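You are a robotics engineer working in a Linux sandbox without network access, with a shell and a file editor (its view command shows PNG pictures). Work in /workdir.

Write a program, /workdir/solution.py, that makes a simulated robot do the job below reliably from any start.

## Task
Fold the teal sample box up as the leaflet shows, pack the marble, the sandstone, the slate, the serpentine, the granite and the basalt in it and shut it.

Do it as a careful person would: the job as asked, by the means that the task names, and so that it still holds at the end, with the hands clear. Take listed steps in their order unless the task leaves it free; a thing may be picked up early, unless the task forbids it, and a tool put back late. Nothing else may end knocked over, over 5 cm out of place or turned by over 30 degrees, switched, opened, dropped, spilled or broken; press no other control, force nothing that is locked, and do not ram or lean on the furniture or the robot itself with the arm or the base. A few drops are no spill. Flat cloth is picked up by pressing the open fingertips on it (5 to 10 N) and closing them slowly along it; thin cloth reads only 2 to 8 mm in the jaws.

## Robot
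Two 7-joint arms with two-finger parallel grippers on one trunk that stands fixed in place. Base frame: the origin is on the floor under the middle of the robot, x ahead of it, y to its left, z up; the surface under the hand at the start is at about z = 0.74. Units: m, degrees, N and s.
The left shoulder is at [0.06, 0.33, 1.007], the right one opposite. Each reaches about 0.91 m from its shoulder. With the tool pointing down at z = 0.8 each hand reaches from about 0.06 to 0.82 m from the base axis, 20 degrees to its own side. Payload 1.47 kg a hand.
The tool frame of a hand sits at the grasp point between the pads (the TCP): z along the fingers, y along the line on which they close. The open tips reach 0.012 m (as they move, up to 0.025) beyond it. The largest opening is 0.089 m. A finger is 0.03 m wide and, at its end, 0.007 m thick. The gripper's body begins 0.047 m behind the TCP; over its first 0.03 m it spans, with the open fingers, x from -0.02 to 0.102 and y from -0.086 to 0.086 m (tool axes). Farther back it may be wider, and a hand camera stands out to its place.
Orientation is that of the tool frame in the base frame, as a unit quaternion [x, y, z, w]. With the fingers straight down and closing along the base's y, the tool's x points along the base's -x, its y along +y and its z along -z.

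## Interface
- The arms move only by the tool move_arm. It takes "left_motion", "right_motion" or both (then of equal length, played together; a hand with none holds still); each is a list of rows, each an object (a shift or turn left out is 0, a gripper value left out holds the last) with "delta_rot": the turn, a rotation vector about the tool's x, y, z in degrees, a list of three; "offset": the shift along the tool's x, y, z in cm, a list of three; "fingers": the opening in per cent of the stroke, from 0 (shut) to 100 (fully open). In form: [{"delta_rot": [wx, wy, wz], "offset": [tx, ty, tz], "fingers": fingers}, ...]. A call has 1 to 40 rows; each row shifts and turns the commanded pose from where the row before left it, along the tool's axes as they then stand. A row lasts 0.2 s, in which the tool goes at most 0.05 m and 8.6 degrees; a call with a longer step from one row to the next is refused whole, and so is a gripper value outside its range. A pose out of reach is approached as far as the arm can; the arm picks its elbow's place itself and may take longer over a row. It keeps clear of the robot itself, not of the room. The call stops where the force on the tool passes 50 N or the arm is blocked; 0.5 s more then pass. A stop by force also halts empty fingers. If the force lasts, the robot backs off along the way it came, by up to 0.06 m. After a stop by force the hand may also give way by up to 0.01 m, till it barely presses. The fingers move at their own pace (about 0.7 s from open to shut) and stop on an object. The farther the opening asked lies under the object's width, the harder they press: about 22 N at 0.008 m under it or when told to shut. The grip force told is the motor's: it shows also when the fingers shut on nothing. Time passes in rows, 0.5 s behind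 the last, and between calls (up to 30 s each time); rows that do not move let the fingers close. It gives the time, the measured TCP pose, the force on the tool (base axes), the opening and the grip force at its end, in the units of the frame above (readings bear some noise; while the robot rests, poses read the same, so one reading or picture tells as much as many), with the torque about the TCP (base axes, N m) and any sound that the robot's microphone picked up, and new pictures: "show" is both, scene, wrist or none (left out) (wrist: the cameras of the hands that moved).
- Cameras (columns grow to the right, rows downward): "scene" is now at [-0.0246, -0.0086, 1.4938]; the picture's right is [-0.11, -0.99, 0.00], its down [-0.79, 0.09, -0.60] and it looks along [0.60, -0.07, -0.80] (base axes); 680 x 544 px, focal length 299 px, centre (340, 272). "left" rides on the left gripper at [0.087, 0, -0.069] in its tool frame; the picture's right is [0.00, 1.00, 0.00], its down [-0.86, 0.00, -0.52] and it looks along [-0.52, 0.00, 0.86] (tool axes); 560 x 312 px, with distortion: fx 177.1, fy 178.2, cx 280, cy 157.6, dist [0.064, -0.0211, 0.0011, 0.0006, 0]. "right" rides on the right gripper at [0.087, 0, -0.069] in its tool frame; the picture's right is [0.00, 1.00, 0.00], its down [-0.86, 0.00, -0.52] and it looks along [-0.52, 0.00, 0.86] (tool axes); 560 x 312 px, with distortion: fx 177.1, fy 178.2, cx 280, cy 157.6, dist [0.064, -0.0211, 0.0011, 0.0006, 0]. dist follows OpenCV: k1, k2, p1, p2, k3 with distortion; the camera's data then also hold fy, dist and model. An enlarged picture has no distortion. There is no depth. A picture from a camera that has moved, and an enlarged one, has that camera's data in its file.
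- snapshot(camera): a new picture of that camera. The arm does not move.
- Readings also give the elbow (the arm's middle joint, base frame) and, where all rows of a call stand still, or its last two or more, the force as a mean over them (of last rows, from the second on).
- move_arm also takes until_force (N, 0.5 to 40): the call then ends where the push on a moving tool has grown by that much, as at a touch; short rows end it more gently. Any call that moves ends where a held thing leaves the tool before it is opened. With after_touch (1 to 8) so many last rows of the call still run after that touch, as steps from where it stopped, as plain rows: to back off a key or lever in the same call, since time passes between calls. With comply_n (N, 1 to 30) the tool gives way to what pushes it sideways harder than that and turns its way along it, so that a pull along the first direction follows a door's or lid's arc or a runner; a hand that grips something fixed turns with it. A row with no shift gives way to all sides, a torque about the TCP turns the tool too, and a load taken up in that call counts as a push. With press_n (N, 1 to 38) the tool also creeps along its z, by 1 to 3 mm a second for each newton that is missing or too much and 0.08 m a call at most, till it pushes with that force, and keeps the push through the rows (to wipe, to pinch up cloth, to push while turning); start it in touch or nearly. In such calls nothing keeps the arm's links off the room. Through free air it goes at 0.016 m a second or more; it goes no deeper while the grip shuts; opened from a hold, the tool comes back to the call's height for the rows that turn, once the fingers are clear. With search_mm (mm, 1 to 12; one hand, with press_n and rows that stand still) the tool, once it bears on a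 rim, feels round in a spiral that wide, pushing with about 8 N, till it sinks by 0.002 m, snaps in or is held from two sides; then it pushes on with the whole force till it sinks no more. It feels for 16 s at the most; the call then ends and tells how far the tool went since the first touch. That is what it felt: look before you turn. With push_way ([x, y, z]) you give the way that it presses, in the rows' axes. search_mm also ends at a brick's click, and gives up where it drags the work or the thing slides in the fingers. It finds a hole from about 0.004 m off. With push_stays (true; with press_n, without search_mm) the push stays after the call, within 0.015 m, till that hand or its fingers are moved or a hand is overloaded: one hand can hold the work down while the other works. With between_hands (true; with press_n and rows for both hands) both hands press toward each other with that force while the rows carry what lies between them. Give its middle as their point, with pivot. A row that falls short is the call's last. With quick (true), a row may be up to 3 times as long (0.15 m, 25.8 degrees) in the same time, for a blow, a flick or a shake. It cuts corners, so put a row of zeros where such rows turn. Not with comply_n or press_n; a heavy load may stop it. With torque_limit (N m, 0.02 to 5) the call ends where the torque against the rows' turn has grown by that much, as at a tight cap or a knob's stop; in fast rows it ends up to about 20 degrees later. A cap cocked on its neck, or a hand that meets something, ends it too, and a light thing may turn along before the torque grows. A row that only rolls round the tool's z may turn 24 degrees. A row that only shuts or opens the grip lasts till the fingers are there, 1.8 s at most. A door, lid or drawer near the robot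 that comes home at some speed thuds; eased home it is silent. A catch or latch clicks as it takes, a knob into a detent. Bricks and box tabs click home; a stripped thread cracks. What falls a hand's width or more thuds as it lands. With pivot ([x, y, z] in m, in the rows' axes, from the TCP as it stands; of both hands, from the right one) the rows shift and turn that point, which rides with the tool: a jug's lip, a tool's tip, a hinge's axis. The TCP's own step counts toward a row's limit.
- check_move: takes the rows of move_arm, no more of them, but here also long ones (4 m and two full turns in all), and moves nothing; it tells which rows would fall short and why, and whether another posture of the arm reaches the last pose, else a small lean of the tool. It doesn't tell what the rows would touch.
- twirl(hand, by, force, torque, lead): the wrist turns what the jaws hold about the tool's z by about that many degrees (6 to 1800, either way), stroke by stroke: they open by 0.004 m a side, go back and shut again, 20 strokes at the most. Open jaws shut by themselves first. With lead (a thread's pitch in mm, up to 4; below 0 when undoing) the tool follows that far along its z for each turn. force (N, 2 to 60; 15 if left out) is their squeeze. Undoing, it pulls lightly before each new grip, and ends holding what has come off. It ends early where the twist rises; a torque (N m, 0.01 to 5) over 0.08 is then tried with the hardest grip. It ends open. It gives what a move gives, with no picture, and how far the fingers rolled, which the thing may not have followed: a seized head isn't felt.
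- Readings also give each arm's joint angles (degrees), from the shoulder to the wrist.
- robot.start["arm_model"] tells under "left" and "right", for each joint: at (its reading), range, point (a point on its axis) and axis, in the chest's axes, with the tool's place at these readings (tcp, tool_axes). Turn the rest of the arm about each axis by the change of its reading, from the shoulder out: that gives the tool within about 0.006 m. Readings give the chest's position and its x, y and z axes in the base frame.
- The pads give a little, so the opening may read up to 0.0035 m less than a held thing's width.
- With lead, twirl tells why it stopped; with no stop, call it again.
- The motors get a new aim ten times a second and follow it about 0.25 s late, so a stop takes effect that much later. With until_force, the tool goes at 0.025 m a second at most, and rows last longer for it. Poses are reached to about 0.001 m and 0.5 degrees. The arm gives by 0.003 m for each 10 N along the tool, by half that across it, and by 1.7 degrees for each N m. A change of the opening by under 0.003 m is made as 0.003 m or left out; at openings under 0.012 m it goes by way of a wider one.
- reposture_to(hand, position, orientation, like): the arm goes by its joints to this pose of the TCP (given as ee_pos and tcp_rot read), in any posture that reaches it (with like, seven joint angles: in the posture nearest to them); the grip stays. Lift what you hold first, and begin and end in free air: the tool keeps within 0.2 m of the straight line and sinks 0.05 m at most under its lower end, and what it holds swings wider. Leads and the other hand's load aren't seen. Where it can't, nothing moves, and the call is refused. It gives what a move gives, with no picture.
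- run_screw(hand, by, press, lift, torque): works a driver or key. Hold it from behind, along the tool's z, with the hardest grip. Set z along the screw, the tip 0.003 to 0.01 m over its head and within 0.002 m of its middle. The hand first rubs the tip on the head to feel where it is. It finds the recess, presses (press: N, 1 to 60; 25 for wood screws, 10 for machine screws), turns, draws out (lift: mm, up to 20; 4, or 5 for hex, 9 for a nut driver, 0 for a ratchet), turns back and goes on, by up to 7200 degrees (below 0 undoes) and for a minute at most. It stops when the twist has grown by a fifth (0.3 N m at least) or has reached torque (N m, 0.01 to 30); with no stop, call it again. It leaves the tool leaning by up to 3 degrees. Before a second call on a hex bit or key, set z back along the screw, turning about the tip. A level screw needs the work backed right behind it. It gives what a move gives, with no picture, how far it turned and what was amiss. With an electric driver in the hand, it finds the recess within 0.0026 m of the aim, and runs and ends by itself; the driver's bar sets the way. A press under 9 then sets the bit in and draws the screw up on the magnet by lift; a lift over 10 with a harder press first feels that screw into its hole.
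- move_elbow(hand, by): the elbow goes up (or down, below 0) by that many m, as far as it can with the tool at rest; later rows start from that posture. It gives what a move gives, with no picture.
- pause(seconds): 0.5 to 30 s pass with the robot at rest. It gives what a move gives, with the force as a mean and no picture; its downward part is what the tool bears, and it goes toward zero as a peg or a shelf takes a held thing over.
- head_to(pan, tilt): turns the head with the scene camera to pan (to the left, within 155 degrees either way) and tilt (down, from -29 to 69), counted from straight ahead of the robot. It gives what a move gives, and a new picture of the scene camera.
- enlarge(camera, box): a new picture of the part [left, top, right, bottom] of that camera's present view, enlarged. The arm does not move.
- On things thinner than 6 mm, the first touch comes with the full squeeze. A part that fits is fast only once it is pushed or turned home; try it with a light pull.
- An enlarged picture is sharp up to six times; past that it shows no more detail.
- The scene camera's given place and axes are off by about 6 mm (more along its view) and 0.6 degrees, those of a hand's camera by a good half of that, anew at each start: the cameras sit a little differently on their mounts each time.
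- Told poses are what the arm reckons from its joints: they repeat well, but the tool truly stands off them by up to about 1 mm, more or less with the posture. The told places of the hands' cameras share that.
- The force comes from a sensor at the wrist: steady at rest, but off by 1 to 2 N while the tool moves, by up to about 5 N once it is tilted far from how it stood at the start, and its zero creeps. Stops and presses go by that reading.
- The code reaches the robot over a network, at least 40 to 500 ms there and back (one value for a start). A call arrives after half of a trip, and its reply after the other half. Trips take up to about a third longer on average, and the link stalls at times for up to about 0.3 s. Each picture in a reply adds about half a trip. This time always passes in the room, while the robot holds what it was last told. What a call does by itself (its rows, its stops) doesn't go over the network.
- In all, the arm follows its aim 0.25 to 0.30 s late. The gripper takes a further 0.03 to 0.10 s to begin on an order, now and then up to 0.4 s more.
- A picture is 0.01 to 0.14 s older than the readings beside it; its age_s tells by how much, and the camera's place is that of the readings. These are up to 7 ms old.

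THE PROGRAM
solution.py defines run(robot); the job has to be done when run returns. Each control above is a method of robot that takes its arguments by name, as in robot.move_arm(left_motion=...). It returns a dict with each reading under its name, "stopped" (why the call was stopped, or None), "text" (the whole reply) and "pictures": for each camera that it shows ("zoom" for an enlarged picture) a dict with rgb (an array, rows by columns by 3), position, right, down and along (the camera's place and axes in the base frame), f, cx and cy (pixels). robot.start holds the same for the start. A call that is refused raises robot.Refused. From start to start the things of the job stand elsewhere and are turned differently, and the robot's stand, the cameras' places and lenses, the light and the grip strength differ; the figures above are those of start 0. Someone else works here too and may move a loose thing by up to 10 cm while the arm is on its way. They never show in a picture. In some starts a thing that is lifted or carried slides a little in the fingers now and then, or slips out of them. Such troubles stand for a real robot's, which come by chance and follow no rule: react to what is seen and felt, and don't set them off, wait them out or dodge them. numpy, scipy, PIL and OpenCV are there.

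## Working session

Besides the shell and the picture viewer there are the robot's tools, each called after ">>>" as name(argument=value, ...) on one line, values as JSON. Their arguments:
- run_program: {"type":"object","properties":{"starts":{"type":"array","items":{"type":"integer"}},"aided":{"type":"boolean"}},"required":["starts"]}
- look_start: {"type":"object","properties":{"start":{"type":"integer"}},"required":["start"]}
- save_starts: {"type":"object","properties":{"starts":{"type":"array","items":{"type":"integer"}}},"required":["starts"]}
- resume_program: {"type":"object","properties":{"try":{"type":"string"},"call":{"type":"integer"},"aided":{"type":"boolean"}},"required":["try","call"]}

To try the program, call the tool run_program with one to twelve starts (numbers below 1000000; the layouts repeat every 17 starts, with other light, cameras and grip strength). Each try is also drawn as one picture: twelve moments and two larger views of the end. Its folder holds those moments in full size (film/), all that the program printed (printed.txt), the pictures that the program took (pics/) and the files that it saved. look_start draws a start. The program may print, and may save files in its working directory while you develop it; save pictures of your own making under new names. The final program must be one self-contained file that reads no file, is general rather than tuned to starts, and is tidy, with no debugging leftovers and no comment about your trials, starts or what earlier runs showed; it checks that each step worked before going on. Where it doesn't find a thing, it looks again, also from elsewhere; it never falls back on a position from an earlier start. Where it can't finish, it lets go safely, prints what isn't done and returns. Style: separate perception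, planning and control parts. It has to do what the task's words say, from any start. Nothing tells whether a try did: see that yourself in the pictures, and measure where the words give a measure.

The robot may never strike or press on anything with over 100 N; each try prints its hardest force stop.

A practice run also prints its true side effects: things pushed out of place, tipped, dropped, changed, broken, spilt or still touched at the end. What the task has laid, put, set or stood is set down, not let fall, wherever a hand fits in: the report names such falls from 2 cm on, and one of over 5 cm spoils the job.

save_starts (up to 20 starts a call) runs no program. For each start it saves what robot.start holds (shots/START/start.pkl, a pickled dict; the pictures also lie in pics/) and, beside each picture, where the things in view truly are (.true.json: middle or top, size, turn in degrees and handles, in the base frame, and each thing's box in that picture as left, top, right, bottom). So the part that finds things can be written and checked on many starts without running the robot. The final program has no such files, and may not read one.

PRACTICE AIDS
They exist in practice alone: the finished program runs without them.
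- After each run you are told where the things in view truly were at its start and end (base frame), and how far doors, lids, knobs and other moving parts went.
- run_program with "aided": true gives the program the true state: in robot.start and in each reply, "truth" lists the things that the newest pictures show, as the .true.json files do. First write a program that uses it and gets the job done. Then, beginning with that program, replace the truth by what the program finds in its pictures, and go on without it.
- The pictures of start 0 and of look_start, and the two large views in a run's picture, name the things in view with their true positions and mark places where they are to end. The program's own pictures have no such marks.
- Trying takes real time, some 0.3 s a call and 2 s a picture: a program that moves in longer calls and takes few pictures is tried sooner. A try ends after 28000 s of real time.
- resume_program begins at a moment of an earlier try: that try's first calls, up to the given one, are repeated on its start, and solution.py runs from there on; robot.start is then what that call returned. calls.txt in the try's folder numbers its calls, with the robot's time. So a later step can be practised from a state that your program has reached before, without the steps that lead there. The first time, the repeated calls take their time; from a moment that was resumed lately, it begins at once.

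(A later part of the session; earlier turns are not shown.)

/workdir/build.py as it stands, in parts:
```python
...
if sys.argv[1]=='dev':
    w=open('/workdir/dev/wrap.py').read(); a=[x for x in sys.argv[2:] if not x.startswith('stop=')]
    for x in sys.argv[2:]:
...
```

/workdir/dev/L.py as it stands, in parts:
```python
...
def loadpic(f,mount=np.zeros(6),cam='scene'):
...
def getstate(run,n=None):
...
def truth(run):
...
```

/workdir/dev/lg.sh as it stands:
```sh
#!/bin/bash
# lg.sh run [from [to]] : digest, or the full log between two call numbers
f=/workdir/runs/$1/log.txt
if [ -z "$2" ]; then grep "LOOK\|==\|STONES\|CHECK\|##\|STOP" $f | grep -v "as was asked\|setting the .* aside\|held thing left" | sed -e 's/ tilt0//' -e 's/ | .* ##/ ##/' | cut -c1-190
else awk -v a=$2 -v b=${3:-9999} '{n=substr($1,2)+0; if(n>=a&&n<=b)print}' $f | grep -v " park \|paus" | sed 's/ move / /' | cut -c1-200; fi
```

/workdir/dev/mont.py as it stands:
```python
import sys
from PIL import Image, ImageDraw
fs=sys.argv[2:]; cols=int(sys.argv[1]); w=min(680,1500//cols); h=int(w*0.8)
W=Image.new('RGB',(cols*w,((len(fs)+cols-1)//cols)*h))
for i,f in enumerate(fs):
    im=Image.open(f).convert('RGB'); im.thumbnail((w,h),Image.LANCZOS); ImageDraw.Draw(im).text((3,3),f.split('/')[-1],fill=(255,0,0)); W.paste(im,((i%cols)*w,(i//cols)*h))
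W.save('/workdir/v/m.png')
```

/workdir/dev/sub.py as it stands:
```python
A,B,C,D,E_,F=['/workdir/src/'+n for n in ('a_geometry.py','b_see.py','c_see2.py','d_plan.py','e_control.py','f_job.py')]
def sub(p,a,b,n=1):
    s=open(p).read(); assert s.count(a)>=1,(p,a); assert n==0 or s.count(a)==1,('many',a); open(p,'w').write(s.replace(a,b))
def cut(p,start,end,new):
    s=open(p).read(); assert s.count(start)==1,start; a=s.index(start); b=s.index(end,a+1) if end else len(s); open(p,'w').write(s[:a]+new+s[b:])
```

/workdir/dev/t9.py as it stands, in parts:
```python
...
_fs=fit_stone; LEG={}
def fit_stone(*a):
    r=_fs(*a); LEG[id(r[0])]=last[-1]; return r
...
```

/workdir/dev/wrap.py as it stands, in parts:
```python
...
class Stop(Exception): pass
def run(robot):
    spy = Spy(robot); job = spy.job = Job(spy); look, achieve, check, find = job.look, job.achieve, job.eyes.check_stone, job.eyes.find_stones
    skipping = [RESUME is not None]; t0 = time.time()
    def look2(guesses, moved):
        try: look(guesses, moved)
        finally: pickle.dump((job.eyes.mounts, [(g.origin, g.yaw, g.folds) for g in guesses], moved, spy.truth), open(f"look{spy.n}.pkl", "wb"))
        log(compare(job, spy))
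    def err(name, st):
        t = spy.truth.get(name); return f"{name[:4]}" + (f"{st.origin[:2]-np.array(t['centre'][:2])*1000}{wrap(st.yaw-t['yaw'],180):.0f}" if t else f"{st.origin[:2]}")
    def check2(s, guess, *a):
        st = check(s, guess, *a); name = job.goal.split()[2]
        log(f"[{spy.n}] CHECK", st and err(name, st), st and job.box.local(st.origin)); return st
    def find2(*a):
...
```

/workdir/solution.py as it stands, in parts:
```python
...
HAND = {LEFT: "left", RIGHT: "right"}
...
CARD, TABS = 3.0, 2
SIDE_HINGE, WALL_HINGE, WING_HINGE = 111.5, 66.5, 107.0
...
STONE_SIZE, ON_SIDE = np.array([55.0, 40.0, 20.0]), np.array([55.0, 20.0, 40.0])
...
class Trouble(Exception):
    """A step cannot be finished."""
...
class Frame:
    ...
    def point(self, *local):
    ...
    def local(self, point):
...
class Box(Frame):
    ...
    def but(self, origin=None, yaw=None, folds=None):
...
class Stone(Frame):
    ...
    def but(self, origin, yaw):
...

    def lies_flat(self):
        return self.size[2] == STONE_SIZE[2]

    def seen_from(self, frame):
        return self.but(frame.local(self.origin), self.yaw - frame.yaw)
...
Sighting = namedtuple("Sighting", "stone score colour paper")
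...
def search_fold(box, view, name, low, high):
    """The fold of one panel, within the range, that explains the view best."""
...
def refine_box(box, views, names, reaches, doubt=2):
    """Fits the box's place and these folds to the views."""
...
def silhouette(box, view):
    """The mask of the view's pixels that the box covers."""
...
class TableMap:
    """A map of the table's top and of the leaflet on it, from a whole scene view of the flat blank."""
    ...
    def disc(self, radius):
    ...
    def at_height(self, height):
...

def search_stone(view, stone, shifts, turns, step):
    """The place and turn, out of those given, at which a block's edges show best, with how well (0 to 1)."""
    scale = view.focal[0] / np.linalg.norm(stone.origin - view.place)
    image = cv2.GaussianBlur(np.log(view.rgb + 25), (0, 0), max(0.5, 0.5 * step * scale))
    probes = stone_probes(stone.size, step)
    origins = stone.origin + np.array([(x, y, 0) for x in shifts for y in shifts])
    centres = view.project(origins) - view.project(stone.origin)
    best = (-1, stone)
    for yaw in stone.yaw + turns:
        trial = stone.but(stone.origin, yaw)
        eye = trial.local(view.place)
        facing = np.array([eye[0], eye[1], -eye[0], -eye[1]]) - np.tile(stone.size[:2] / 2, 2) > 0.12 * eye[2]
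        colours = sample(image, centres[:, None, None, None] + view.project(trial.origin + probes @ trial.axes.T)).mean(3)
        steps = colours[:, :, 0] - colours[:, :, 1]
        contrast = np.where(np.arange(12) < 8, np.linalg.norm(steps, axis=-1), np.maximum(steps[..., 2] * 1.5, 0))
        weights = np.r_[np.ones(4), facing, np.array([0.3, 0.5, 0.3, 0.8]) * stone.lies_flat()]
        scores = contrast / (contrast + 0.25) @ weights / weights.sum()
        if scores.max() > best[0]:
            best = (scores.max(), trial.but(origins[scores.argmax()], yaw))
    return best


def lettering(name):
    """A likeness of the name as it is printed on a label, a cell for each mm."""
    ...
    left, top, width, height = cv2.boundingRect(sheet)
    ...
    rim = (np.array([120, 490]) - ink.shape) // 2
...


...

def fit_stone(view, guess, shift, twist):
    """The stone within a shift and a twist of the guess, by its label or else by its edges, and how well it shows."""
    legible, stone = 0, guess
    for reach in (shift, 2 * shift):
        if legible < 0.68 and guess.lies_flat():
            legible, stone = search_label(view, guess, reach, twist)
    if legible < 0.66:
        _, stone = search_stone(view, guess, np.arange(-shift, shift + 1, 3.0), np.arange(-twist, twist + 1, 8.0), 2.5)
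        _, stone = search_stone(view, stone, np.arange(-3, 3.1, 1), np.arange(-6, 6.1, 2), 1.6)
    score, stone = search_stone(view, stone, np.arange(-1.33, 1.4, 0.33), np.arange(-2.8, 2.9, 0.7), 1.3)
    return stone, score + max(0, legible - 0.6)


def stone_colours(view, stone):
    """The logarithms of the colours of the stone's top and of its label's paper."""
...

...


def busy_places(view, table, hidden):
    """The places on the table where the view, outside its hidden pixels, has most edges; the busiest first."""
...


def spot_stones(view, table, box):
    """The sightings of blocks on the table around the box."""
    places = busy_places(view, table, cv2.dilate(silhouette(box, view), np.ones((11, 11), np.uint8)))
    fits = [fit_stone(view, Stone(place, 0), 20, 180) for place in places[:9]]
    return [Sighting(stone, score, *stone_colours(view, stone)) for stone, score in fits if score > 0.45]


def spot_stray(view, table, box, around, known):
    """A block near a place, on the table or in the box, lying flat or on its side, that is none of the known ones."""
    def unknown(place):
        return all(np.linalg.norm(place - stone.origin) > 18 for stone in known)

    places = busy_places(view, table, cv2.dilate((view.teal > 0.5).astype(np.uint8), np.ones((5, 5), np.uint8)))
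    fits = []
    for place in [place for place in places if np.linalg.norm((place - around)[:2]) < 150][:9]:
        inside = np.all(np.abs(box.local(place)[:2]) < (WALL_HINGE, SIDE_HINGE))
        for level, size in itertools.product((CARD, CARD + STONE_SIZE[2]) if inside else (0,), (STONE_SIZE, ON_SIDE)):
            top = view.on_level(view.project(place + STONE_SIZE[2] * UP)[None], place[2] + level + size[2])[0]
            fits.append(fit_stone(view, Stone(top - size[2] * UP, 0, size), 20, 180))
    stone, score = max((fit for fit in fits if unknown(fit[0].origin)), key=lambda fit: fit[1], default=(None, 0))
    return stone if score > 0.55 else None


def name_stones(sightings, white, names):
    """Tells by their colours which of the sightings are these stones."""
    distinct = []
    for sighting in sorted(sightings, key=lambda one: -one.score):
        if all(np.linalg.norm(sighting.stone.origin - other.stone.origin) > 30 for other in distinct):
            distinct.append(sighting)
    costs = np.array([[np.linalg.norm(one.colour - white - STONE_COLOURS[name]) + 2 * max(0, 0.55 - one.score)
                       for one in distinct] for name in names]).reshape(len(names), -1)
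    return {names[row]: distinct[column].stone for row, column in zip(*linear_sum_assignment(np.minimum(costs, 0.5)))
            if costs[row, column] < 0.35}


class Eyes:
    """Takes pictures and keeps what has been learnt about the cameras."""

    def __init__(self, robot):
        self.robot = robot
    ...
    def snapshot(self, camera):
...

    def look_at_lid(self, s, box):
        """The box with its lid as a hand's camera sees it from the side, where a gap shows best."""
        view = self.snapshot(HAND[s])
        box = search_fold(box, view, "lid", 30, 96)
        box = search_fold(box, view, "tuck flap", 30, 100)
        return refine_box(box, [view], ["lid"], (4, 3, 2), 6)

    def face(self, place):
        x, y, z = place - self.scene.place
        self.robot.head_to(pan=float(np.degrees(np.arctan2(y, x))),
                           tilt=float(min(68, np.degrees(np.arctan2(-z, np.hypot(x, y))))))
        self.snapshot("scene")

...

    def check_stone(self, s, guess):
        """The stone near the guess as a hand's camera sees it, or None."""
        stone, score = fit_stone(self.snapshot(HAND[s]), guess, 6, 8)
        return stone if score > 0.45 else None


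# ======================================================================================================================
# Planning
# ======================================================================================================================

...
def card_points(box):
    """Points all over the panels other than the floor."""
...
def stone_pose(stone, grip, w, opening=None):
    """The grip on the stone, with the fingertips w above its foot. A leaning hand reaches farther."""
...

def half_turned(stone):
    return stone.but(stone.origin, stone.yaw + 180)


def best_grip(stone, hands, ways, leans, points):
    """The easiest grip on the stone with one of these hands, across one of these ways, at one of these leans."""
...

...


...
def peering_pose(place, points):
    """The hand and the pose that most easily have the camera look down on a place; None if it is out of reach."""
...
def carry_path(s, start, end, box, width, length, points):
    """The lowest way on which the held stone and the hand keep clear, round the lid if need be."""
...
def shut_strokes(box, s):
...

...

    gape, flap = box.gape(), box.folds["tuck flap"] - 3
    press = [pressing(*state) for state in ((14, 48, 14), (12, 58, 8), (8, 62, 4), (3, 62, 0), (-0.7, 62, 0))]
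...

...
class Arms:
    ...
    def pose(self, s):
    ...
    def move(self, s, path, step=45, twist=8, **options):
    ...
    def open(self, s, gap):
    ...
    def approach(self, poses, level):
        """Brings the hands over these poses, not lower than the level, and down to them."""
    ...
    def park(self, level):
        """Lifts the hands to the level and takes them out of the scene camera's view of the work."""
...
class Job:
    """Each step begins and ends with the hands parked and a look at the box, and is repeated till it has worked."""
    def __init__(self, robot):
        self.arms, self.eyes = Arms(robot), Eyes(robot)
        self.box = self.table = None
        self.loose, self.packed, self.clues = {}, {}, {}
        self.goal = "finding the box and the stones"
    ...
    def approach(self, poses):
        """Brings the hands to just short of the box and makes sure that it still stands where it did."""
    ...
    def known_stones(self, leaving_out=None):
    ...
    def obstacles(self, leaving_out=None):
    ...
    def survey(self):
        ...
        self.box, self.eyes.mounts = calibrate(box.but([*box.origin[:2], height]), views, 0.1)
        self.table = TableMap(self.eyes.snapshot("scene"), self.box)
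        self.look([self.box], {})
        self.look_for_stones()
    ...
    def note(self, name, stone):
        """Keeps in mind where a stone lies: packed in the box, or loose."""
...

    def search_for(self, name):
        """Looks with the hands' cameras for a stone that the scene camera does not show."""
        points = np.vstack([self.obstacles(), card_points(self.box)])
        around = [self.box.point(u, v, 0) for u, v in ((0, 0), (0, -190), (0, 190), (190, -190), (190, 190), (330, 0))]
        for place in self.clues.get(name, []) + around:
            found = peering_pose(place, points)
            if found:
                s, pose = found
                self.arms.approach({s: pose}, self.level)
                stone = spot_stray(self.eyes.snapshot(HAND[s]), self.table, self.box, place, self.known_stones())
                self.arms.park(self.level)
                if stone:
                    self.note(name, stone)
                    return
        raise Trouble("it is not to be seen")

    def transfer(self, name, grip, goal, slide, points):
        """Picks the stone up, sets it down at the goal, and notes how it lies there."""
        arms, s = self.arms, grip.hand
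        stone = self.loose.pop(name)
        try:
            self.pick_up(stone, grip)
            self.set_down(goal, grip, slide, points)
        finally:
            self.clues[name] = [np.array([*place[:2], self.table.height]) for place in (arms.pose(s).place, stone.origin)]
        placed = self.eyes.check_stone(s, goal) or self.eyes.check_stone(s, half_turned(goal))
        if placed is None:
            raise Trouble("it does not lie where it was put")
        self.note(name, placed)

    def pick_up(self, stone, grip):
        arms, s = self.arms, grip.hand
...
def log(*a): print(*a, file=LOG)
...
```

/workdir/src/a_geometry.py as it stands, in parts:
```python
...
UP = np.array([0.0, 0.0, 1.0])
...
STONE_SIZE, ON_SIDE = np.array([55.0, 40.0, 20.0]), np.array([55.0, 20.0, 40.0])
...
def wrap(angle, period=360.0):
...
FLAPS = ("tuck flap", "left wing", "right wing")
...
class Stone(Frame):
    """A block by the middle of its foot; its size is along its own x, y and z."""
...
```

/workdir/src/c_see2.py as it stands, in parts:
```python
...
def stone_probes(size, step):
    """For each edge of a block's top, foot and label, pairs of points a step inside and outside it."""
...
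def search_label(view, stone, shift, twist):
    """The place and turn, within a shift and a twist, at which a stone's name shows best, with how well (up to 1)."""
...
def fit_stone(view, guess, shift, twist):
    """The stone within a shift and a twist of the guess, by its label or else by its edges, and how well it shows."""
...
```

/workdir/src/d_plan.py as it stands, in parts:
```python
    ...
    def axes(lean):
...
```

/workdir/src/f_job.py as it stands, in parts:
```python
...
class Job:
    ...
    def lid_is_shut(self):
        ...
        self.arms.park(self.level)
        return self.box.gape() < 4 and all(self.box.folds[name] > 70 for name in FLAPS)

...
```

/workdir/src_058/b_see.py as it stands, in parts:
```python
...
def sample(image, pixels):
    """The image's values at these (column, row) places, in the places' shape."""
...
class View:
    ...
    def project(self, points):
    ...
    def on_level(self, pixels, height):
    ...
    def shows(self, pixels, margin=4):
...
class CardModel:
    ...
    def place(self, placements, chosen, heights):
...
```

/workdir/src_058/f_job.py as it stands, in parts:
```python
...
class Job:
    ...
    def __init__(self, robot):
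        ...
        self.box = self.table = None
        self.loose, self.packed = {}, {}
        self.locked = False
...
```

```bash
cd /workdir && cat > /tmp/e.py <<'E'
exec(open('/workdir/dev/sub.py').read())
cut(C,"    def look_at_lid(","    def face(",'''    def look_at_lid(self, s, box):
        """The box with its lid as a hand's camera sees it from the side, where a gap shows best."""
        view = self.snapshot(HAND[s])
        return refine_box(search_fold(box, view, "lid", 30, 96), [view], ["lid"], (4, 3, 2), 6)

    def flaps_are_in(self, box):
        """Whether the last look shows no flap sticking out from under the shut lid."""
        box = box.but(folds=dict.fromkeys(FLAPS, 88))
        return all(search_fold(box, self.last_look, name, 0, 90).folds[name] > 50 for name in FLAPS)

''')
sub(F,'''all(self.box.folds[name] > 70 for name in FLAPS)''','''self.eyes.flaps_are_in(self.box)''')
sub(D,'''box.folds["tuck flap"] - 3''','''min(box.folds["tuck flap"], 66) - 3''')
E
python3 /tmp/e.py
cat > dev/x_drop.py <<'E'

# ---- dev experiment: lose stones on purpose
_set_down = Job.set_down
PLAN = {"marble": 0.35, "sandstone": 0.8, "slate": 1.0, "serpentine": 0.88, "granite": 0.85, "basalt": 0.93}
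def set_down(self, goal, grip, slide, points):
    name = self.goal.split()[2]; share = PLAN.pop(name, None)
    if share is None: return _set_down(self, goal, grip, slide, points)
    arms, s = self.arms, grip.hand
    end = stone_pose(goal, grip, 6, grip.width - 12)
    path = carry_path(s, arms.aim[s], end, self.box, grip.width, goal.size[1 - grip.across], points)
    path = path[:max(2, int(round(share * len(path))))]
    arms.move(s, path[:1], 20, holding=True); arms.move(s, path[1:], 35, holding=True)
    arms.open(s, grip.width + 9); arms.trail = []
    log(f"[0] CHECK dropped {name} at", self.box.local(arms.pose(s).place))
    raise Trouble("dropped")
Job.set_down = set_down
E
python3 build.py dev 058_start28 229 "stop=packing the basalt" && cat dev/x_drop.py >> solution.py
```

```text
229 packing the marble
```

>>> resume_program(try="058_start28", call=229, aided=true)

```text
start 28: the program ran to its end; ended at 883 s after 182 calls; force stops 0; side effects: none; picture: runs/061_start28/film.png
truly, at the start (base frame, m): teal sample box middle [0.544, -0.064, 0.741], turned -119.0 degrees; marble middle [0.479, 0.24, 0.75], turned 34.0 degrees; teal sample box inside top [0.545, -0.065, 0.743], turned -119.0 degrees; sandstone middle [0.453, -0.313, 0.75], turned 160.0 degrees; slate middle [0.37, -0.245, 0.75], turned 158.0 degrees; serpentine middle [0.532, 0.163, 0.75], turned -85.0 degrees; granite middle [0.488, 0.344, 0.75], turned 25.0 degrees; basalt middle [0.579, -0.305, 0.75], turned 109.0 degrees; teal sample box right side middle [0.478, -0.184, 0.741], turned to 0.0 degrees (shut 90.0, open 0.0); teal sample box right front ear middle [0.397, -0.14, 0.741], turned to -0.0 degrees (shut 90.0, open 0.0); teal sample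 box right back ear middle [0.558, -0.228, 0.741], turned to 0.0 degrees (shut 90.0, open 0.0); teal sample box inner wall middle [0.413, 0.008, 0.741], turned to -0.0 degrees (shut 90.0, open 0.0); teal sample box right lid wing middle [0.643, -0.262, 0.741], turned to 0.0 degrees (shut 90.0, open 0.0); teal sample box wall top middle [0.438, -0.006, 0.741], turned to -0.0 degrees (shut 90.0, open 0.0); teal sample box left front ear middle [0.529, 0.101, 0.741], turned to -0.0 degrees (shut 90.0, open 0.0); teal sample box front wall middle [0.463, -0.02, 0.741], turned to -0.0 degrees (shut 90.0, open 0.0)
truly, at the end (base frame, m): teal sample box middle [0.512, -0.039, 0.741], turned -120.0 degrees; marble middle [0.438, 0.142, 0.75], turned 154.0 degrees; teal sample box inside top [0.514, -0.04, 0.743], turned -120.0 degrees; sandstone middle [0.453, -0.313, 0.75], turned 160.0 degrees; slate middle [0.37, -0.245, 0.75], turned 158.0 degrees; serpentine middle [0.532, 0.163, 0.75], turned -85.0 degrees; granite middle [0.488, 0.344, 0.75], turned 25.0 degrees; basalt middle [0.579, -0.305, 0.75], turned 109.0 degrees; teal sample box right lid wing middle [0.585, -0.226, 0.814], turned to 0.5 degrees (shut 90.0, open 0.0); teal sample box right side middle [0.457, -0.135, 0.767], turned to 89.8 degrees (shut 90.0, open 0.0); teal sample box right back ear middle [0.525, -0.142, 0.767], turned to 90.3 degrees (shut 90.0, open 0.0)
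truly, parts that move: teal sample box right side turns from 90 (shut) to 0 (open) degrees: 0 at the start, 0 to 146.8 on the way, 89.8 at the end; teal sample box right front ear turns from 90 (shut) to 0 (open) degrees: -0 at the start, -27.9 to 160.2 on the way, 89.6 at the end; teal sample box right back ear turns from 90 (shut) to 0 (open) degrees: 0 at the start, -27.9 to 159.4 on the way, 90.3 at the end; teal sample box inner wall turns from 90 (shut) to 0 (open) degrees: -0 at the start, -0 to 109.3 on the way, 91.6 at the end; teal sample box right lid wing turns from 90 (shut) to 0 (open) degrees: 0 at the start, 0 to 0.5 on the way, 0.5 at the end; teal sample box wall top turns from 90 (shut) to 0 (open) degrees: -0 at the start, -0 to 96.3 on the way, 87.6 at the end; teal sample box left front ear turns from 90 (shut) to 0 (open) degrees: -0 at the start, -24 to 160.9 on the way, 89.6 at the end; teal sample box front wall turns from 90 (shut) to 0 (open) degrees: -0 at the start, -0 to 91.1 on the way, 89.4 at the end
While packing the marble: dropped
While packing the marble: it is no longer where it was seen
While packing the marble: it is not to be seen
While packing the marble: it is no longer where it was seen
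While packing the marble: it is no longer where it was seen
Not done: packing the marble (8 tries failed). Not packed: marble, sandstone, slate, serpentine, granite, basalt. The box is not shut.
```

```bash
cd /workdir && dev/lg.sh 061_start28 | cut -c1-150 | head -30; ls runs/061_start28/pics | grep -v "zoom\|json" | tail -30 | tr '\n' ' '
```

```text
[4] LOOK (513.9,-39.7,738.5,-30.1) sup0.94 err[ 1.9 -0.7] -0.1 fw=90 wt=84 iw=93 bw=38 ls=90 lfe=90 lbe=92 rs=89 rfe=91 rbe=93/90
[4] == packing the marble (2s)
[6] CHECK marb[ 0.7 -1.5]-0 [-169.3  223.4    0. ]
[0] CHECK dropped marble at [-103.9  169.5   92.7]
[15] LOOK (513.9,-39.6,738.5,-30.1) sup0.94 err[ 1.9 -0.6] -0.1 fw=90 wt=84 iw=93 bw=38 ls=90 lfe=90 lbe=92 rs=89 rfe=91 rbe=93/90
[24] STONES sand[ 0.2 -1.3]-2 slat[ 0.6 -0.5]-0 serp[1.1 1. ]-1 gran[ 1.9 -0.8]-0 basa[ 0.3 -1. ]-0
[35] LOOK (513.9,-39.5,738.5,-30.1) sup0.94 err[ 1.9 -0.5] -0.1 fw=90 wt=84 iw=93 bw=38 ls=90 lfe=90 lbe=92 rs=89 rfe=91 rbe=93/90
[44] STONES sand[ 0.2 -1.3]-2 slat[ 0.6 -0.7]-0 serp[1.1 1. ]-1 gran[ 1.9 -0.8]-0 basa[ 0.  -0.7]-0
[46] CHECK None None
[51] LOOK (513.9,-39.6,738.5,-30.1) sup0.94 err[ 1.9 -0.6] -0.1 fw=90 wt=84 iw=93 bw=39 ls=90 lfe=90 lbe=92 rs=89 rfe=91 rbe=93/90
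[60] STONES sand[ 0.2 -1.3]-2 slat[ 0.3 -0.7]-0 serp[1.1 1. ]-0 gran[ 1.9 -0.8]-0 basa[ 0. -1.]-0
[91] LOOK (513.9,-39.6,738.5,-30.1) sup0.94 err[ 1.9 -0.6] -0.1 fw=90 wt=84 iw=93 bw=39 ls=90 lfe=90 lbe=92 rs=89 rfe=91 rbe=93/90
[100] STONES sand[ 0.2 -1.3]-2 slat[ 0.3 -0.5]-0 serp[1.1 1. ]-1 gran[ 1.4 -0.9]-0 basa[ 0. -1.]-1
[116] LOOK (513.9,-39.7,738.5,-30.1) sup0.94 err[ 1.9 -0.7] -0.1 fw=90 wt=84 iw=93 bw=39 ls=90 lfe=90 lbe=92 rs=89 rfe=91 rbe=93/90
[125] STONES sand[ 0.2 -1.3]-2 slat[ 0.3 -0.5]-0 serp[1.1 1. ]-1 gran[ 1.4 -0.9]-0 basa[ 0. -1.]-1
[127] CHECK None None
[132] LOOK (513.9,-39.7,738.5,-30.1) sup0.94 err[ 1.9 -0.7] -0.1 fw=90 wt=84 iw=93 bw=39 ls=90 lfe=90 lbe=92 rs=89 rfe=91 rbe=93/90
[141] STONES sand[ 0.2 -1.3]-2 slat[ 0.6 -0.7]-0 serp[1.1 1. ]-1 gran[ 1.6 -0.8]-0 basa[ 0. -1.]-1
[157] LOOK (513.9,-39.6,738.5,-30.1) sup0.94 err[ 1.9 -0.6] -0.1 fw=90 wt=84 iw=93 bw=39 ls=90 lfe=90 lbe=92 rs=89 rfe=91 rbe=93/90
[166] STONES sand[ 0.2 -1.3]-2 slat[ 0.6 -0.7]-0 serp[1.1 1. ]-0 gran[ 1.4 -0.9]-0 basa[ 0. -1.]-1
[168] CHECK None None
[173] LOOK (513.9,-39.7,738.5,-30.1) sup0.94 err[ 1.9 -0.7] -0.1 fw=90 wt=84 iw=93 bw=39 ls=90 lfe=90 lbe=92 rs=89 rfe=91 rbe=93/90 rw=-2/0
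[182] STONES sand[ 0.2 -1.3]-2 slat[ 0.6 -0.7]-0 serp[1.1 1. ]-0 gran[ 1.4 -0.9]-0 basa[ 0. -1.]-1
274_scene.png 279_left.png 300_left.png 305_left.png 321_left.png 337_left.png 343_left.png 348_left.png 353_right.png 359_left.png 364_right.png 380_left.png 385_left.png 390_left.png 406_left.png 422_left.png 428_left.png 433_left.png 449_left.png 
```

```bash
cd /workdir && ls runs/061_start28/pics | grep png | sed -n 1,22p | tr '\n' ' '; cd runs/061_start28/pics; python3 ../../../dev/mont.py 2 300_left.png 305_left.png 321_left.png $(ls | grep zoom.png | awk -F_ '$1>286' | sed -n 2p)
```

```text
273_zoom.png 274_scene.png 277_zoom.png 279_left.png 288_zoom.png 289_zoom.png 290_zoom.png 291_zoom.png 292_zoom.png 293_zoom.png 294_zoom.png 295_zoom.png 297_zoom.png 298_zoom.png 300_left.png 305_left.png 309_zoom.png 310_zoom.png 311_zoom.png 312_zoom.png 313_zoom.png 314_zoom.png 
```

View /workdir/v/m.png

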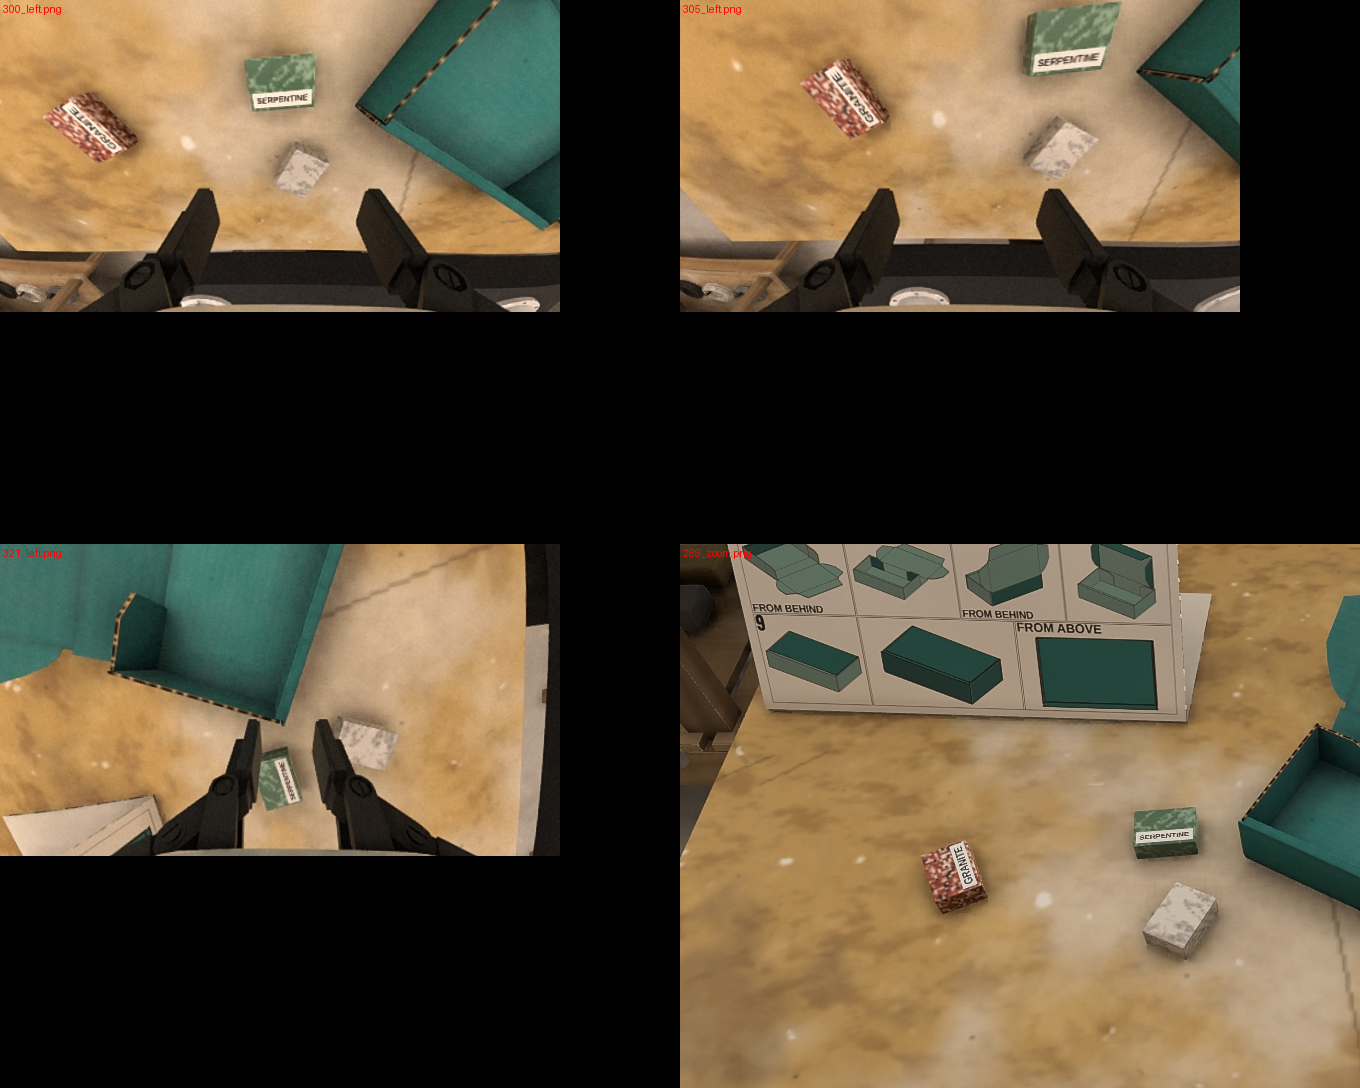

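```bash
cd /workdir && cat > dev/bare.py <<'E'
def fit_bare(view, guess, shift, twist, known=()):
    """The block within a shift and a twist of the guess, clear of the known ones, by the outline of its top alone."""
    cell, image = 1.25, cv2.GaussianBlur(np.log(view.rgb + 25), (0, 0), 0.7)
    half_x, half_y, count = np.round(np.r_[guess.size[:2] / 2, shift] / cell).astype(int)
    columns, rows = np.meshgrid(*(np.arange(-count - half, count + half + 1) * cell for half in (half_x, half_y)))
    top, span = np.dstack([columns, rows, np.full(rows.shape, guess.size[2])]), 2 * count + 1
    best = (0, guess)
    for yaw in guess.yaw + np.arange(-twist, twist + 1, 4):
        trial = guess.but(guess.origin, yaw)
        pixels = view.project(trial.origin + top @ trial.axes.T)
        patch = sample(image, pixels)
        ends, sides = (np.linalg.norm(cv2.blur(cv2.Sobel(patch, -1, dx, 1 - dx, ksize=1), length), axis=2) * view.shows(pixels)
                       for dx, length in ((1, (1, 2 * half_y - 3)), (0, (2 * half_x - 3, 1))))
        edges = np.array([part[row:row + span, column:column + span] for part, row, column in (
            (ends, half_y, 0), (ends, half_y, 2 * half_x), (sides, 0, half_x), (sides, 2 * half_y, half_x))])
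        scores = 1 / (1 + np.mean(K / (edges + 1e-3), axis=0))
        places = trial.origin + (top[half_y:half_y + span, half_x:half_x + span] * (1, 1, 0)) @ trial.axes.T
        for stone in known:
            scores *= np.linalg.norm(places[..., :2] - stone.origin[:2], axis=2) > 30
        if scores.max() > best[0]:
            best = (scores.max(), trial.but(places.reshape(-1, 3)[scores.argmax()], yaw))
    return best[::-1]
K=0.1
def paint(view,stones):
    rgb=view.rgb.copy(); px=np.indices(view.size).reshape(2,-1).T.astype(float)
    for s in stones:
        c=view.project(s.origin); near=px[np.all(np.abs(px-c)<90,1)]
        if not len(near): continue
        l=s.local(view.on_level(near,s.origin[2]+20)); m=(np.abs(l[:,0])<26.7)&(l[:,1]>1.5)&(l[:,1]<18.9)
        l=l[m]*(.92,-.92,1); q=near[m].astype(int)
        rgb[q[:,1],q[:,0]]=sample(view.rgb,view.project(s.origin+l@s.axes.T))
    view.rgb=rgb
def handpics(run,cam):
    calls=[l.split() for l in open(f'/workdir/runs/{run}/calls.txt')]
    return sorted(glob.glob(f'/workdir/runs/{run}/pics/*_{cam}.png'),key=lambda f:int(os.path.basename(f).split('_')[0]))
E
cat > /tmp/a.py <<'E'
exec(open('/workdir/dev/L.py').read()); exec(open('/workdir/dev/bare.py').read())
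import collections
R=collections.defaultdict(list); Z=[]; rng=np.random.default_rng(0); t0=time.time(); ims=[]
for d in sorted(glob.glob('/workdir/runs/05[68]*')):
    r=os.path.basename(d)
    if not glob.glob(d+'/state*'): continue
    n,st,t=getstate(r); S={k:Stone(*s) for k,s in st['loose'].items()}; T=truth(r)
    S={k:Stone([*np.array(T[k]['centre'][:2])*1000,s.origin[2]],s.yaw+wrap(T[k]['yaw']-s.yaw,180)) for k,s in S.items()}
    for cam in ('left','right'):
        for p in handpics(r,cam)[1:3]:
            v=loadpic(p,st['mounts'][cam],cam)
            vis={k:s for k,s in S.items() if 20<v.project(s.origin)[1]<170 and abs(v.project(s.origin)[0]-280)<170}
            if not vis: continue
            paint(v,vis.values())
            for k,s in vis.items():
                g=Stone(s.origin+[*rng.uniform(-50,50,2),0],0); known=[o for o in S.values() if o is not s]
                f,sc=fit_bare(v,g,80,90,known); e=np.linalg.norm(f.origin-s.origin); a=abs(wrap(f.yaw-s.yaw,180))
                f2,sc2=fit_bare(v,Stone(g.origin,0,ON_SIDE),80,90,known); f3,sc3=fit_bare(v,g,80,90,list(S.values()))
                R[k].append((sc,e,a,sc2,sc3))
    if time.time()-t0>250: break
for k,x in R.items():
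    x=np.array(x); print(k,len(x),'score',np.percentile(x[:,0],[0,10,50]),'err',np.percentile(x[:,1],[50,90,100]),'ang',np.percentile(x[:,2],[50,90]),'side-flat',np.percentile(x[:,3]-x[:,0],[50,90,100]),'none',np.percentile(x[:,4],[50,90,100]))
print(time.time()-t0)
E
python3 /tmp/a.py
```

```text
sandstone 19 score [0.48 0.5  0.54] err [ 34.03 104.57 138.28] ang [46.  60.8] side-flat [0.05 0.15 0.16] none [0.53 0.62 0.73]
slate 20 score [0.65 0.71 0.77] err [ 1.79 26.48 36.04] ang [2.5 5.4] side-flat [-0.1   0.07  0.1 ] none [0.65 0.73 0.77]
serpentine 22 score [0.55 0.58 0.63] err [ 2.02 38.86 58.66] ang [ 2.  20.8] side-flat [-0.01  0.1   0.17] none [0.6  0.67 0.71]
basalt 27 score [0.55 0.6  0.67] err [  0.93   1.98 114.3 ] ang [2. 3.] side-flat [-0.03  0.09  0.17] none [0.57 0.62 0.68]
marble 21 score [0.42 0.48 0.59] err [  1.65 107.05 140.06] ang [ 2. 14.] side-flat [-0.04  0.08  0.12] none [0.45 0.61 0.65]
granite 23 score [0.5  0.53 0.61] err [31.28 44.89 85.57] ang [ 6.  58.4] side-flat [0.03 0.08 0.11] none [0.58 0.66 0.67]
136.64878010749817
```

```bash
cd /workdir && cat > /tmp/a.py <<'E'
exec(open('/workdir/dev/L.py').read()); exec(open('/workdir/dev/bare.py').read())
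import collections
def ss(view, stone, shifts, turns, step, K=0.1):
    scale = view.focal[0] / np.linalg.norm(stone.origin - view.place)
    image = cv2.GaussianBlur(np.log(view.rgb + 25), (0, 0), max(0.5, 0.5 * step * scale))
    probes = stone_probes(stone.size, step)[:8]
    origins = stone.origin + np.array([(x, y, 0) for x in shifts for y in shifts])
    best = (-1, stone)
    for yaw in stone.yaw + turns:
        trial = stone.but(stone.origin, yaw)
        eye = trial.local(view.place)
        facing = np.array([eye[0], eye[1], -eye[0], -eye[1]]) - np.tile(stone.size[:2] / 2, 2) > 0.12 * eye[2]
        colours = sample(image, view.project(origins[:, None, None, None] + probes @ trial.axes.T)).mean(3)
        contrast = np.linalg.norm(colours[:, :, 0] - colours[:, :, 1], axis=-1)
        weights = np.r_[np.ones(4), facing]
        scores = contrast / (contrast + K) @ weights / weights.sum()
        if scores.max() > best[0]:
            best = (scores.max(), trial.but(origins[scores.argmax()], yaw))
    return best
def fit2(v,g):
    _, s = ss(v, g, np.arange(-15, 16, 3.0), np.arange(-90, 90, 6.0), 2.5)
    _, s = ss(v, s, np.arange(-3, 3.1, 1), np.arange(-6, 6.1, 2), 1.6)
    sc, s = ss(v, s, np.arange(-1.33, 1.4, 0.33), np.arange(-2.8, 2.9, 0.7), 1.3)
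    return s,sc
R=collections.defaultdict(list); Z=[]; rng=np.random.default_rng(0); t0=time.time(); ims=[]
for d in sorted(glob.glob('/workdir/runs/05[68]*')):
    r=os.path.basename(d)
    if not glob.glob(d+'/state*'): continue
    n,st,t=getstate(r); S={k:Stone(*s) for k,s in st['loose'].items()}; T=truth(r)
    S={k:Stone([*np.array(T[k]['centre'][:2])*1000,s.origin[2]],s.yaw+wrap(T[k]['yaw']-s.yaw,180)) for k,s in S.items()}
    for cam in ('left','right'):
        for p in handpics(r,cam)[1:]:
            v=loadpic(p,st['mounts'][cam],cam)
            vis={k:s for k,s in S.items() if 30<v.project(s.origin)[1]<170 and abs(v.project(s.origin)[0]-280)<130 and search_label(v,s,4,4)[0]>.6}
            if not vis: continue
            vis={k:fit_stone(v,s,4,4)[0] for k,s in vis.items()}
            paint(v,vis.values())
            for k,s in vis.items():
                g=Stone(s.origin+[*rng.uniform(-10,10,2),0],0); o=[]
                top=v.on_level(v.project(g.origin+20*UP)[None],g.origin[2]+40)[0]; g2=Stone(top-40*UP,0,ON_SIDE)
                for F in (lambda g:fit_bare(v,g,15,90),lambda g:fit2(v,g)):
                    f,sc=F(g); o+=[sc,np.linalg.norm(f.origin-s.origin)<4 and abs(wrap(f.yaw-s.yaw,180))<8,F(g2)[1]-sc]
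                R[k,v.place[2]<950].append(o)
    if time.time()-t0>400: break
for k,x in sorted(R.items()):
    x=np.array(x); print(k,len(x),*[f"| sc {np.percentile(x[:,i],[0,50])} ok {x[:,i+1].mean():.2f} side-flat {np.percentile(x[:,i+2],[50,90])}" for i in (0,3)])
print(time.time()-t0)
E
python3 /tmp/a.py
```

```text
('basalt', np.False_) 4 | sc [0.74 0.75] ok 1.00 side-flat [-0.26 -0.22] | sc [0.79 0.81] ok 1.00 side-flat [-0.26 -0.23]
('basalt', np.True_) 20 | sc [0.41 0.77] ok 0.95 side-flat [-0.17 -0.08] | sc [0.71 0.8 ] ok 1.00 side-flat [-0.2  -0.17]
('granite', np.False_) 3 | sc [0.49 0.54] ok 0.33 side-flat [0.06 0.06] | sc [0.66 0.68] ok 1.00 side-flat [-0.12 -0.11]
('granite', np.True_) 17 | sc [0.67 0.75] ok 0.82 side-flat [-0.    0.03] | sc [0.67 0.8 ] ok 1.00 side-flat [-0.08 -0.01]
('marble', np.False_) 11 | sc [0.5  0.57] ok 1.00 side-flat [-0.12 -0.1 ] | sc [0.59 0.61] ok 1.00 side-flat [-0.18 -0.1 ]
('marble', np.True_) 16 | sc [0.68 0.78] ok 1.00 side-flat [-0.24 -0.18] | sc [0.67 0.73] ok 1.00 side-flat [-0.19 -0.15]
('sandstone', np.False_) 10 | sc [0.32 0.38] ok 0.50 side-flat [0.03 0.13] | sc [0.55 0.62] ok 1.00 side-flat [-0.1  -0.07]
('sandstone', np.True_) 16 | sc [0.47 0.58] ok 1.00 side-flat [-0.13 -0.04] | sc [0.53 0.64] ok 0.94 side-flat [-0.15 -0.08]
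('serpentine', np.False_) 7 | sc [0.49 0.61] ok 1.00 side-flat [-0.04  0.01] | sc [0.62 0.69] ok 1.00 side-flat [-0.16 -0.09]
('serpentine', np.True_) 21 | sc [0.48 0.78] ok 0.90 side-flat [-0.13 -0.08] | sc [0.51 0.79] ok 0.90 side-flat [-0.14 -0.1 ]
('slate', np.False_) 3 | sc [0.81 0.83] ok 1.00 side-flat [-0.24 -0.23] | sc [0.84 0.86] ok 1.00 side-flat [-0.19 -0.19]
('slate', np.True_) 17 | sc [0.82 0.86] ok 1.00 side-flat [-0.19 -0.18] | sc [0.86 0.88] ok 1.00 side-flat [-0.15 -0.12]
39.80130410194397
```

```bash
cd /workdir && cat > /tmp/e.py <<'E'
exec(open('/workdir/dev/sub.py').read())
cut(C,"def search_stone(","def lettering(",'''def search_stone(view, stone, shift, twist, step, labelled):
    """The place and turn, within a shift and a twist, at which a block's edges show best, with how well (0 to 1)."""
    scale = view.focal[0] / np.linalg.norm(stone.origin - view.place)
    probe, pitch, yaw_pitch = step
    image = cv2.GaussianBlur(np.log(view.rgb + 25), (0, 0), max(0.5, 0.5 * probe * scale))
    probes, shifts = stone_probes(stone.size, probe), np.arange(-shift, shift + 0.1, pitch)
    origins = stone.origin + np.array([(x, y, 0) for x in shifts for y in shifts])
    best = (stone, -1)
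    for yaw in stone.yaw + np.arange(-twist, twist + 0.1, yaw_pitch):
        trial = stone.but(stone.origin, yaw)
        eye = trial.local(view.place)
        facing = np.array([eye[0], eye[1], -eye[0], -eye[1]]) - np.tile(stone.size[:2] / 2, 2) > 0.12 * eye[2]
        colours = sample(image, view.project(origins[:, None, None, None] + probes @ trial.axes.T)).mean(3)
        steps = colours[:, :, 0] - colours[:, :, 1]
        contrast = np.where(np.arange(12) < 8, np.linalg.norm(steps, axis=-1), np.maximum(steps[..., 2] * 1.5, 0))
        weights = np.r_[np.ones(4), facing, np.array([0.3, 0.5, 0.3, 0.8]) * labelled]
        scores = contrast / (contrast + (0.25 if labelled else 0.1)) @ weights / weights.sum()
        if scores.max() > best[1]:
            best = (trial.but(origins[scores.argmax()], yaw), scores.max())
    return best


def fit_edges(view, guess, shift, twist, labelled):
    """The block within a shift and a twist of the guess, by its edges from coarse to fine, and how well it shows."""
    stone = guess
    if shift:
        stone, _ = search_stone(view, stone, shift, twist, (2.5, 3, 8), labelled)
        stone, _ = search_stone(view, stone, 3, 6, (1.6, 1, 2), labelled)
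    return search_stone(view, stone, 1.32, 2.8, (1.3, 0.33, 0.7), labelled)


''')
cut(C,"def fit_stone(","def stone_colours(",'''def fit_stone(view, guess, shift, twist):
    """The stone, label up, within a shift and a twist of the guess, and how well it shows."""
    legible, stone = search_label(view, guess, shift, twist)
    if legible < 0.68:
        legible, stone = search_label(view, guess, 2 * shift, twist)
    stone, score = fit_edges(view, guess, shift, twist, True) if legible < 0.66 else fit_edges(view, stone, 0, 0, True)
    return stone, score + max(0, legible - 0.6)


''')
cut(C,"def busy_places(","def name_stones(",'''def spot_stones(view, table, box):
    """The sightings of stones that lie label up on the table around the box."""
    top = table.at_height(table.height + STONE_SIZE[2])
    pixels = view.project(top)
    grey = np.log(view.rgb[..., 1] + 25)
    busy = np.hypot(cv2.Sobel(grey, -1, 1, 0), cv2.Sobel(grey, -1, 0, 1))
    busy = np.clip(busy - 0.3, 0, 1) * (cv2.dilate(silhouette(box, view), np.ones((11, 11), np.uint8)) == 0)
    busy = sample(cv2.GaussianBlur(busy, (0, 0), 2), pixels) * (table.room > 0) * view.shows(pixels)
    busy = cv2.GaussianBlur(busy, (0, 0), 11 / table.CELL)
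    peaks = (busy == cv2.dilate(busy, table.disc(28))) & (busy > 0.04) & view.shows(pixels, 25) & (table.room > 10)
    places = top[peaks][np.argsort(-busy[peaks])] - STONE_SIZE[2] * UP
    fits = [fit_stone(view, Stone(place, 0), 20, 180) for place in places[:9]]
    return [Sighting(stone, score, *stone_colours(view, stone)) for stone, score in fits if score > 0.45]


def changed_places(before, now, table):
    """The places on the table where something of a stone's size has come or gone, the largest first."""
    pixels = now.project(table.at_height(table.height + 14))
    change = np.log(sample(now.rgb, pixels) + 25) - np.log(sample(before.rgb, pixels) + 25)
    change = np.linalg.norm(cv2.GaussianBlur(change - np.median(change, axis=(0, 1)), (0, 0), 0.8), axis=2)
    changed = ((change > 0.07) & (table.room > 0) & now.shows(pixels)).astype(np.uint8)
    changed = cv2.morphologyEx(cv2.morphologyEx(changed, cv2.MORPH_CLOSE, table.disc(4)), cv2.MORPH_OPEN, table.disc(8))
    count, parts = cv2.connectedComponents(changed)
    blobs = sorted((table.at_height(table.height)[parts == part] for part in range(1, count)), key=len, reverse=True)
    return [blob.mean(0) for blob in blobs[:4]]


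def spot_stray(view, place, table, box, known):
    """A stone other than the known ones: at the place, lying in any way, or label up anywhere in view. Else None."""
    inside = np.all(np.abs(box.local(place)[:2]) < (WALL_HINGE, SIDE_HINGE))
    fits = [fit_edges(view, Stone(place + level * UP, 0, size), 21, 90, False)
            for level in ((CARD, CARD + STONE_SIZE[2]) if inside else (0,)) for size in (STONE_SIZE, ON_SIDE)]
    fits += [sighting[:2] for sighting in spot_stones(view, table, box) if sighting.score > 0.7]
    fits = [fit for fit in fits if all(np.linalg.norm(fit[0].origin - stone.origin) > 18 for stone in known)]
    stone, score = max(fits, key=lambda fit: fit[1], default=(None, 0))
    return stone if score > 0.52 else None


''')
cut(C,"    def check_stone(",None,'''    def check_stone(self, s, guess):
        """The stone near the guess as a hand's camera sees it, or None."""
        view = self.snapshot(HAND[s])
        fits = [fit_stone(view, guess.but(guess.origin, guess.yaw + half_turn), 6, 8) for half_turn in (0, 180)]
        stone, score = max(fits, key=lambda fit: fit[1])
        if score < 0.6 or guess.size[2] > STONE_SIZE[2]:
            stone, score = fit_edges(view, guess, 9, 16, False)
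        return guess.but(stone.origin, guess.yaw + wrap(stone.yaw - guess.yaw, 180)) if score > 0.5 else None
''')
sub(A,'''    def lies_flat(self):
        return self.size[2] == STONE_SIZE[2]

''','')
cut(D,"def half_turned(","def best_grip(","")
cut(F,"    def search_for(","    def pick_up(",'''    def search_for(self, name):
        """Looks with the hands' cameras where the scene has changed, and where the box hides the table."""
        points = np.vstack([self.obstacles(), card_points(self.box)])
        changed = changed_places(self.before, self.eyes.snapshot("scene"), self.table)
        hidden = [self.box.point(u, v, 0) for u, v in ((-25, 0), (190, -170), (190, 170), (330, 0))]
        for place in changed + hidden:
            found = peering_pose(place, points)
            if found:
                s, pose = found
                self.arms.approach({s: pose}, self.level)
                stone = spot_stray(self.eyes.snapshot(HAND[s]), place, self.table, self.box, self.known_stones())
                self.arms.park(self.level)
                if stone:
                    self.note(name, stone)
                    return
        raise Trouble("it is not to be seen")

    def transfer(self, name, grip, goal, slide, points):
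        """Picks the stone up, sets it down at the goal, and notes how it lies there."""
        self.before = self.eyes.snapshot("scene")
        self.pick_up(self.loose.pop(name), grip)
        self.set_down(goal, grip, slide, points)
        placed = self.eyes.check_stone(grip.hand, goal)
        if placed is None:
            raise Trouble("it does not lie where it was put")
        self.note(name, placed)

''')
sub(F,"self.loose, self.packed, self.clues = {}, {}, {}","self.loose, self.packed = {}, {}")
sub(F,"self.box = self.table = None","self.box = self.table = self.before = None")
sub(F,'''        self.table = TableMap(self.eyes.snapshot("scene"), self.box)
''','''        self.before = self.eyes.snapshot("scene")
        self.table = TableMap(self.before, self.box)
''')
W='/workdir/dev/wrap.py'
sub(W,"    job.look, job.achieve,",'''    note = job.note
    def note2(name, st): note(name, st); log(f"[{spy.n}] CHECK noted", err(name, st), st.size, job.box.local(st.origin), round(wrap(st.yaw - job.box.yaw, 180)), name in job.packed, [spy.truth.get(name, {}).get(k) for k in ("centre", "tilt")])
    job.note = note2
    job.look, job.achieve,''')
sub(W,'''        log(f"[{spy.n}] CHECK", st and err(name, st), st and job.box.local(st.origin)); return st''','''        log(f"[{spy.n}] check", st and err(name, st), st and job.box.local(st.origin)); return st''')
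E
python3 /tmp/e.py; python3 build.py dev 058_start28 229 "stop=packing the basalt" && cat dev/x_drop.py >> solution.py; cat dev/t9.py | head -30
```

```text
229 packing the marble
exec(open('/workdir/dev/L.py').read())
good={n:[] for n in STONES}; bad=[]; t0=time.time(); nv=0
_sl=search_label; last=[0]
def search_label(*a):
    r=_sl(*a); last.append(r[0]); return r
_fs=fit_stone; LEG={}
def fit_stone(*a):
    r=_fs(*a); LEG[id(r[0])]=last[-1]; return r
for run in RUNS:
    st,t,V=stoneviews(run); T=truth(run)
    for v in V[:9]:
        nv+=1
        for s in spot_stones(v,t,Box(*st['box'])):
            d={n:np.linalg.norm(s.stone.origin[:2]-np.array(T[n]['centre'][:2])*1000) for n in STONES}; n=min(d,key=d.get)
            if d[n]<5: good[n].append((s.score,LEG[id(s.stone)],d[n],abs(wrap(s.stone.yaw-T[n]['yaw']-180))))
            else: bad.append((round(s.score,2),round(LEG[id(s.stone)],2),round(d[n]),run[4:]))
for n in STONES: g=np.array(good[n]); print(n,len(g),g.min(0),g.mean(0),g.max(0))
print(sorted(bad)[::-1][:12],(time.time()-t0)/nv)
sys.exit()
o=[]
for run in RUNS:
    n,st,t=getstate(run); box=None
    calls=[l.split() for l in open(f'/workdir/runs/{run}/calls.txt')]
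    sn=[int(c[0]) for c in calls if len(c)>3 and c[3]=='snapshot']; P=sorted([f for f in glob.glob(f'/workdir/runs/{run}/pics/*.png') if 'zoom' not in f and '/000_' not in f],key=lambda f:int(os.path.basename(f).split('_')[0]))
    pm=dict(zip(sn[::-1],P[::-1]))
    for l in open(f'/workdir/runs/{run}/log.txt'):
        m=re.match(r'\[\d+\] LOOK \(([^)]*)\)',l)
        if m: b=[float(x) for x in m.group(1).split(',')]; box=Box(b[:3],b[3])
        m=re.match(r'\[(\d+)\] CHECK (\w+).*\[([^\]]*)\]$',l.strip())
        if m:
```

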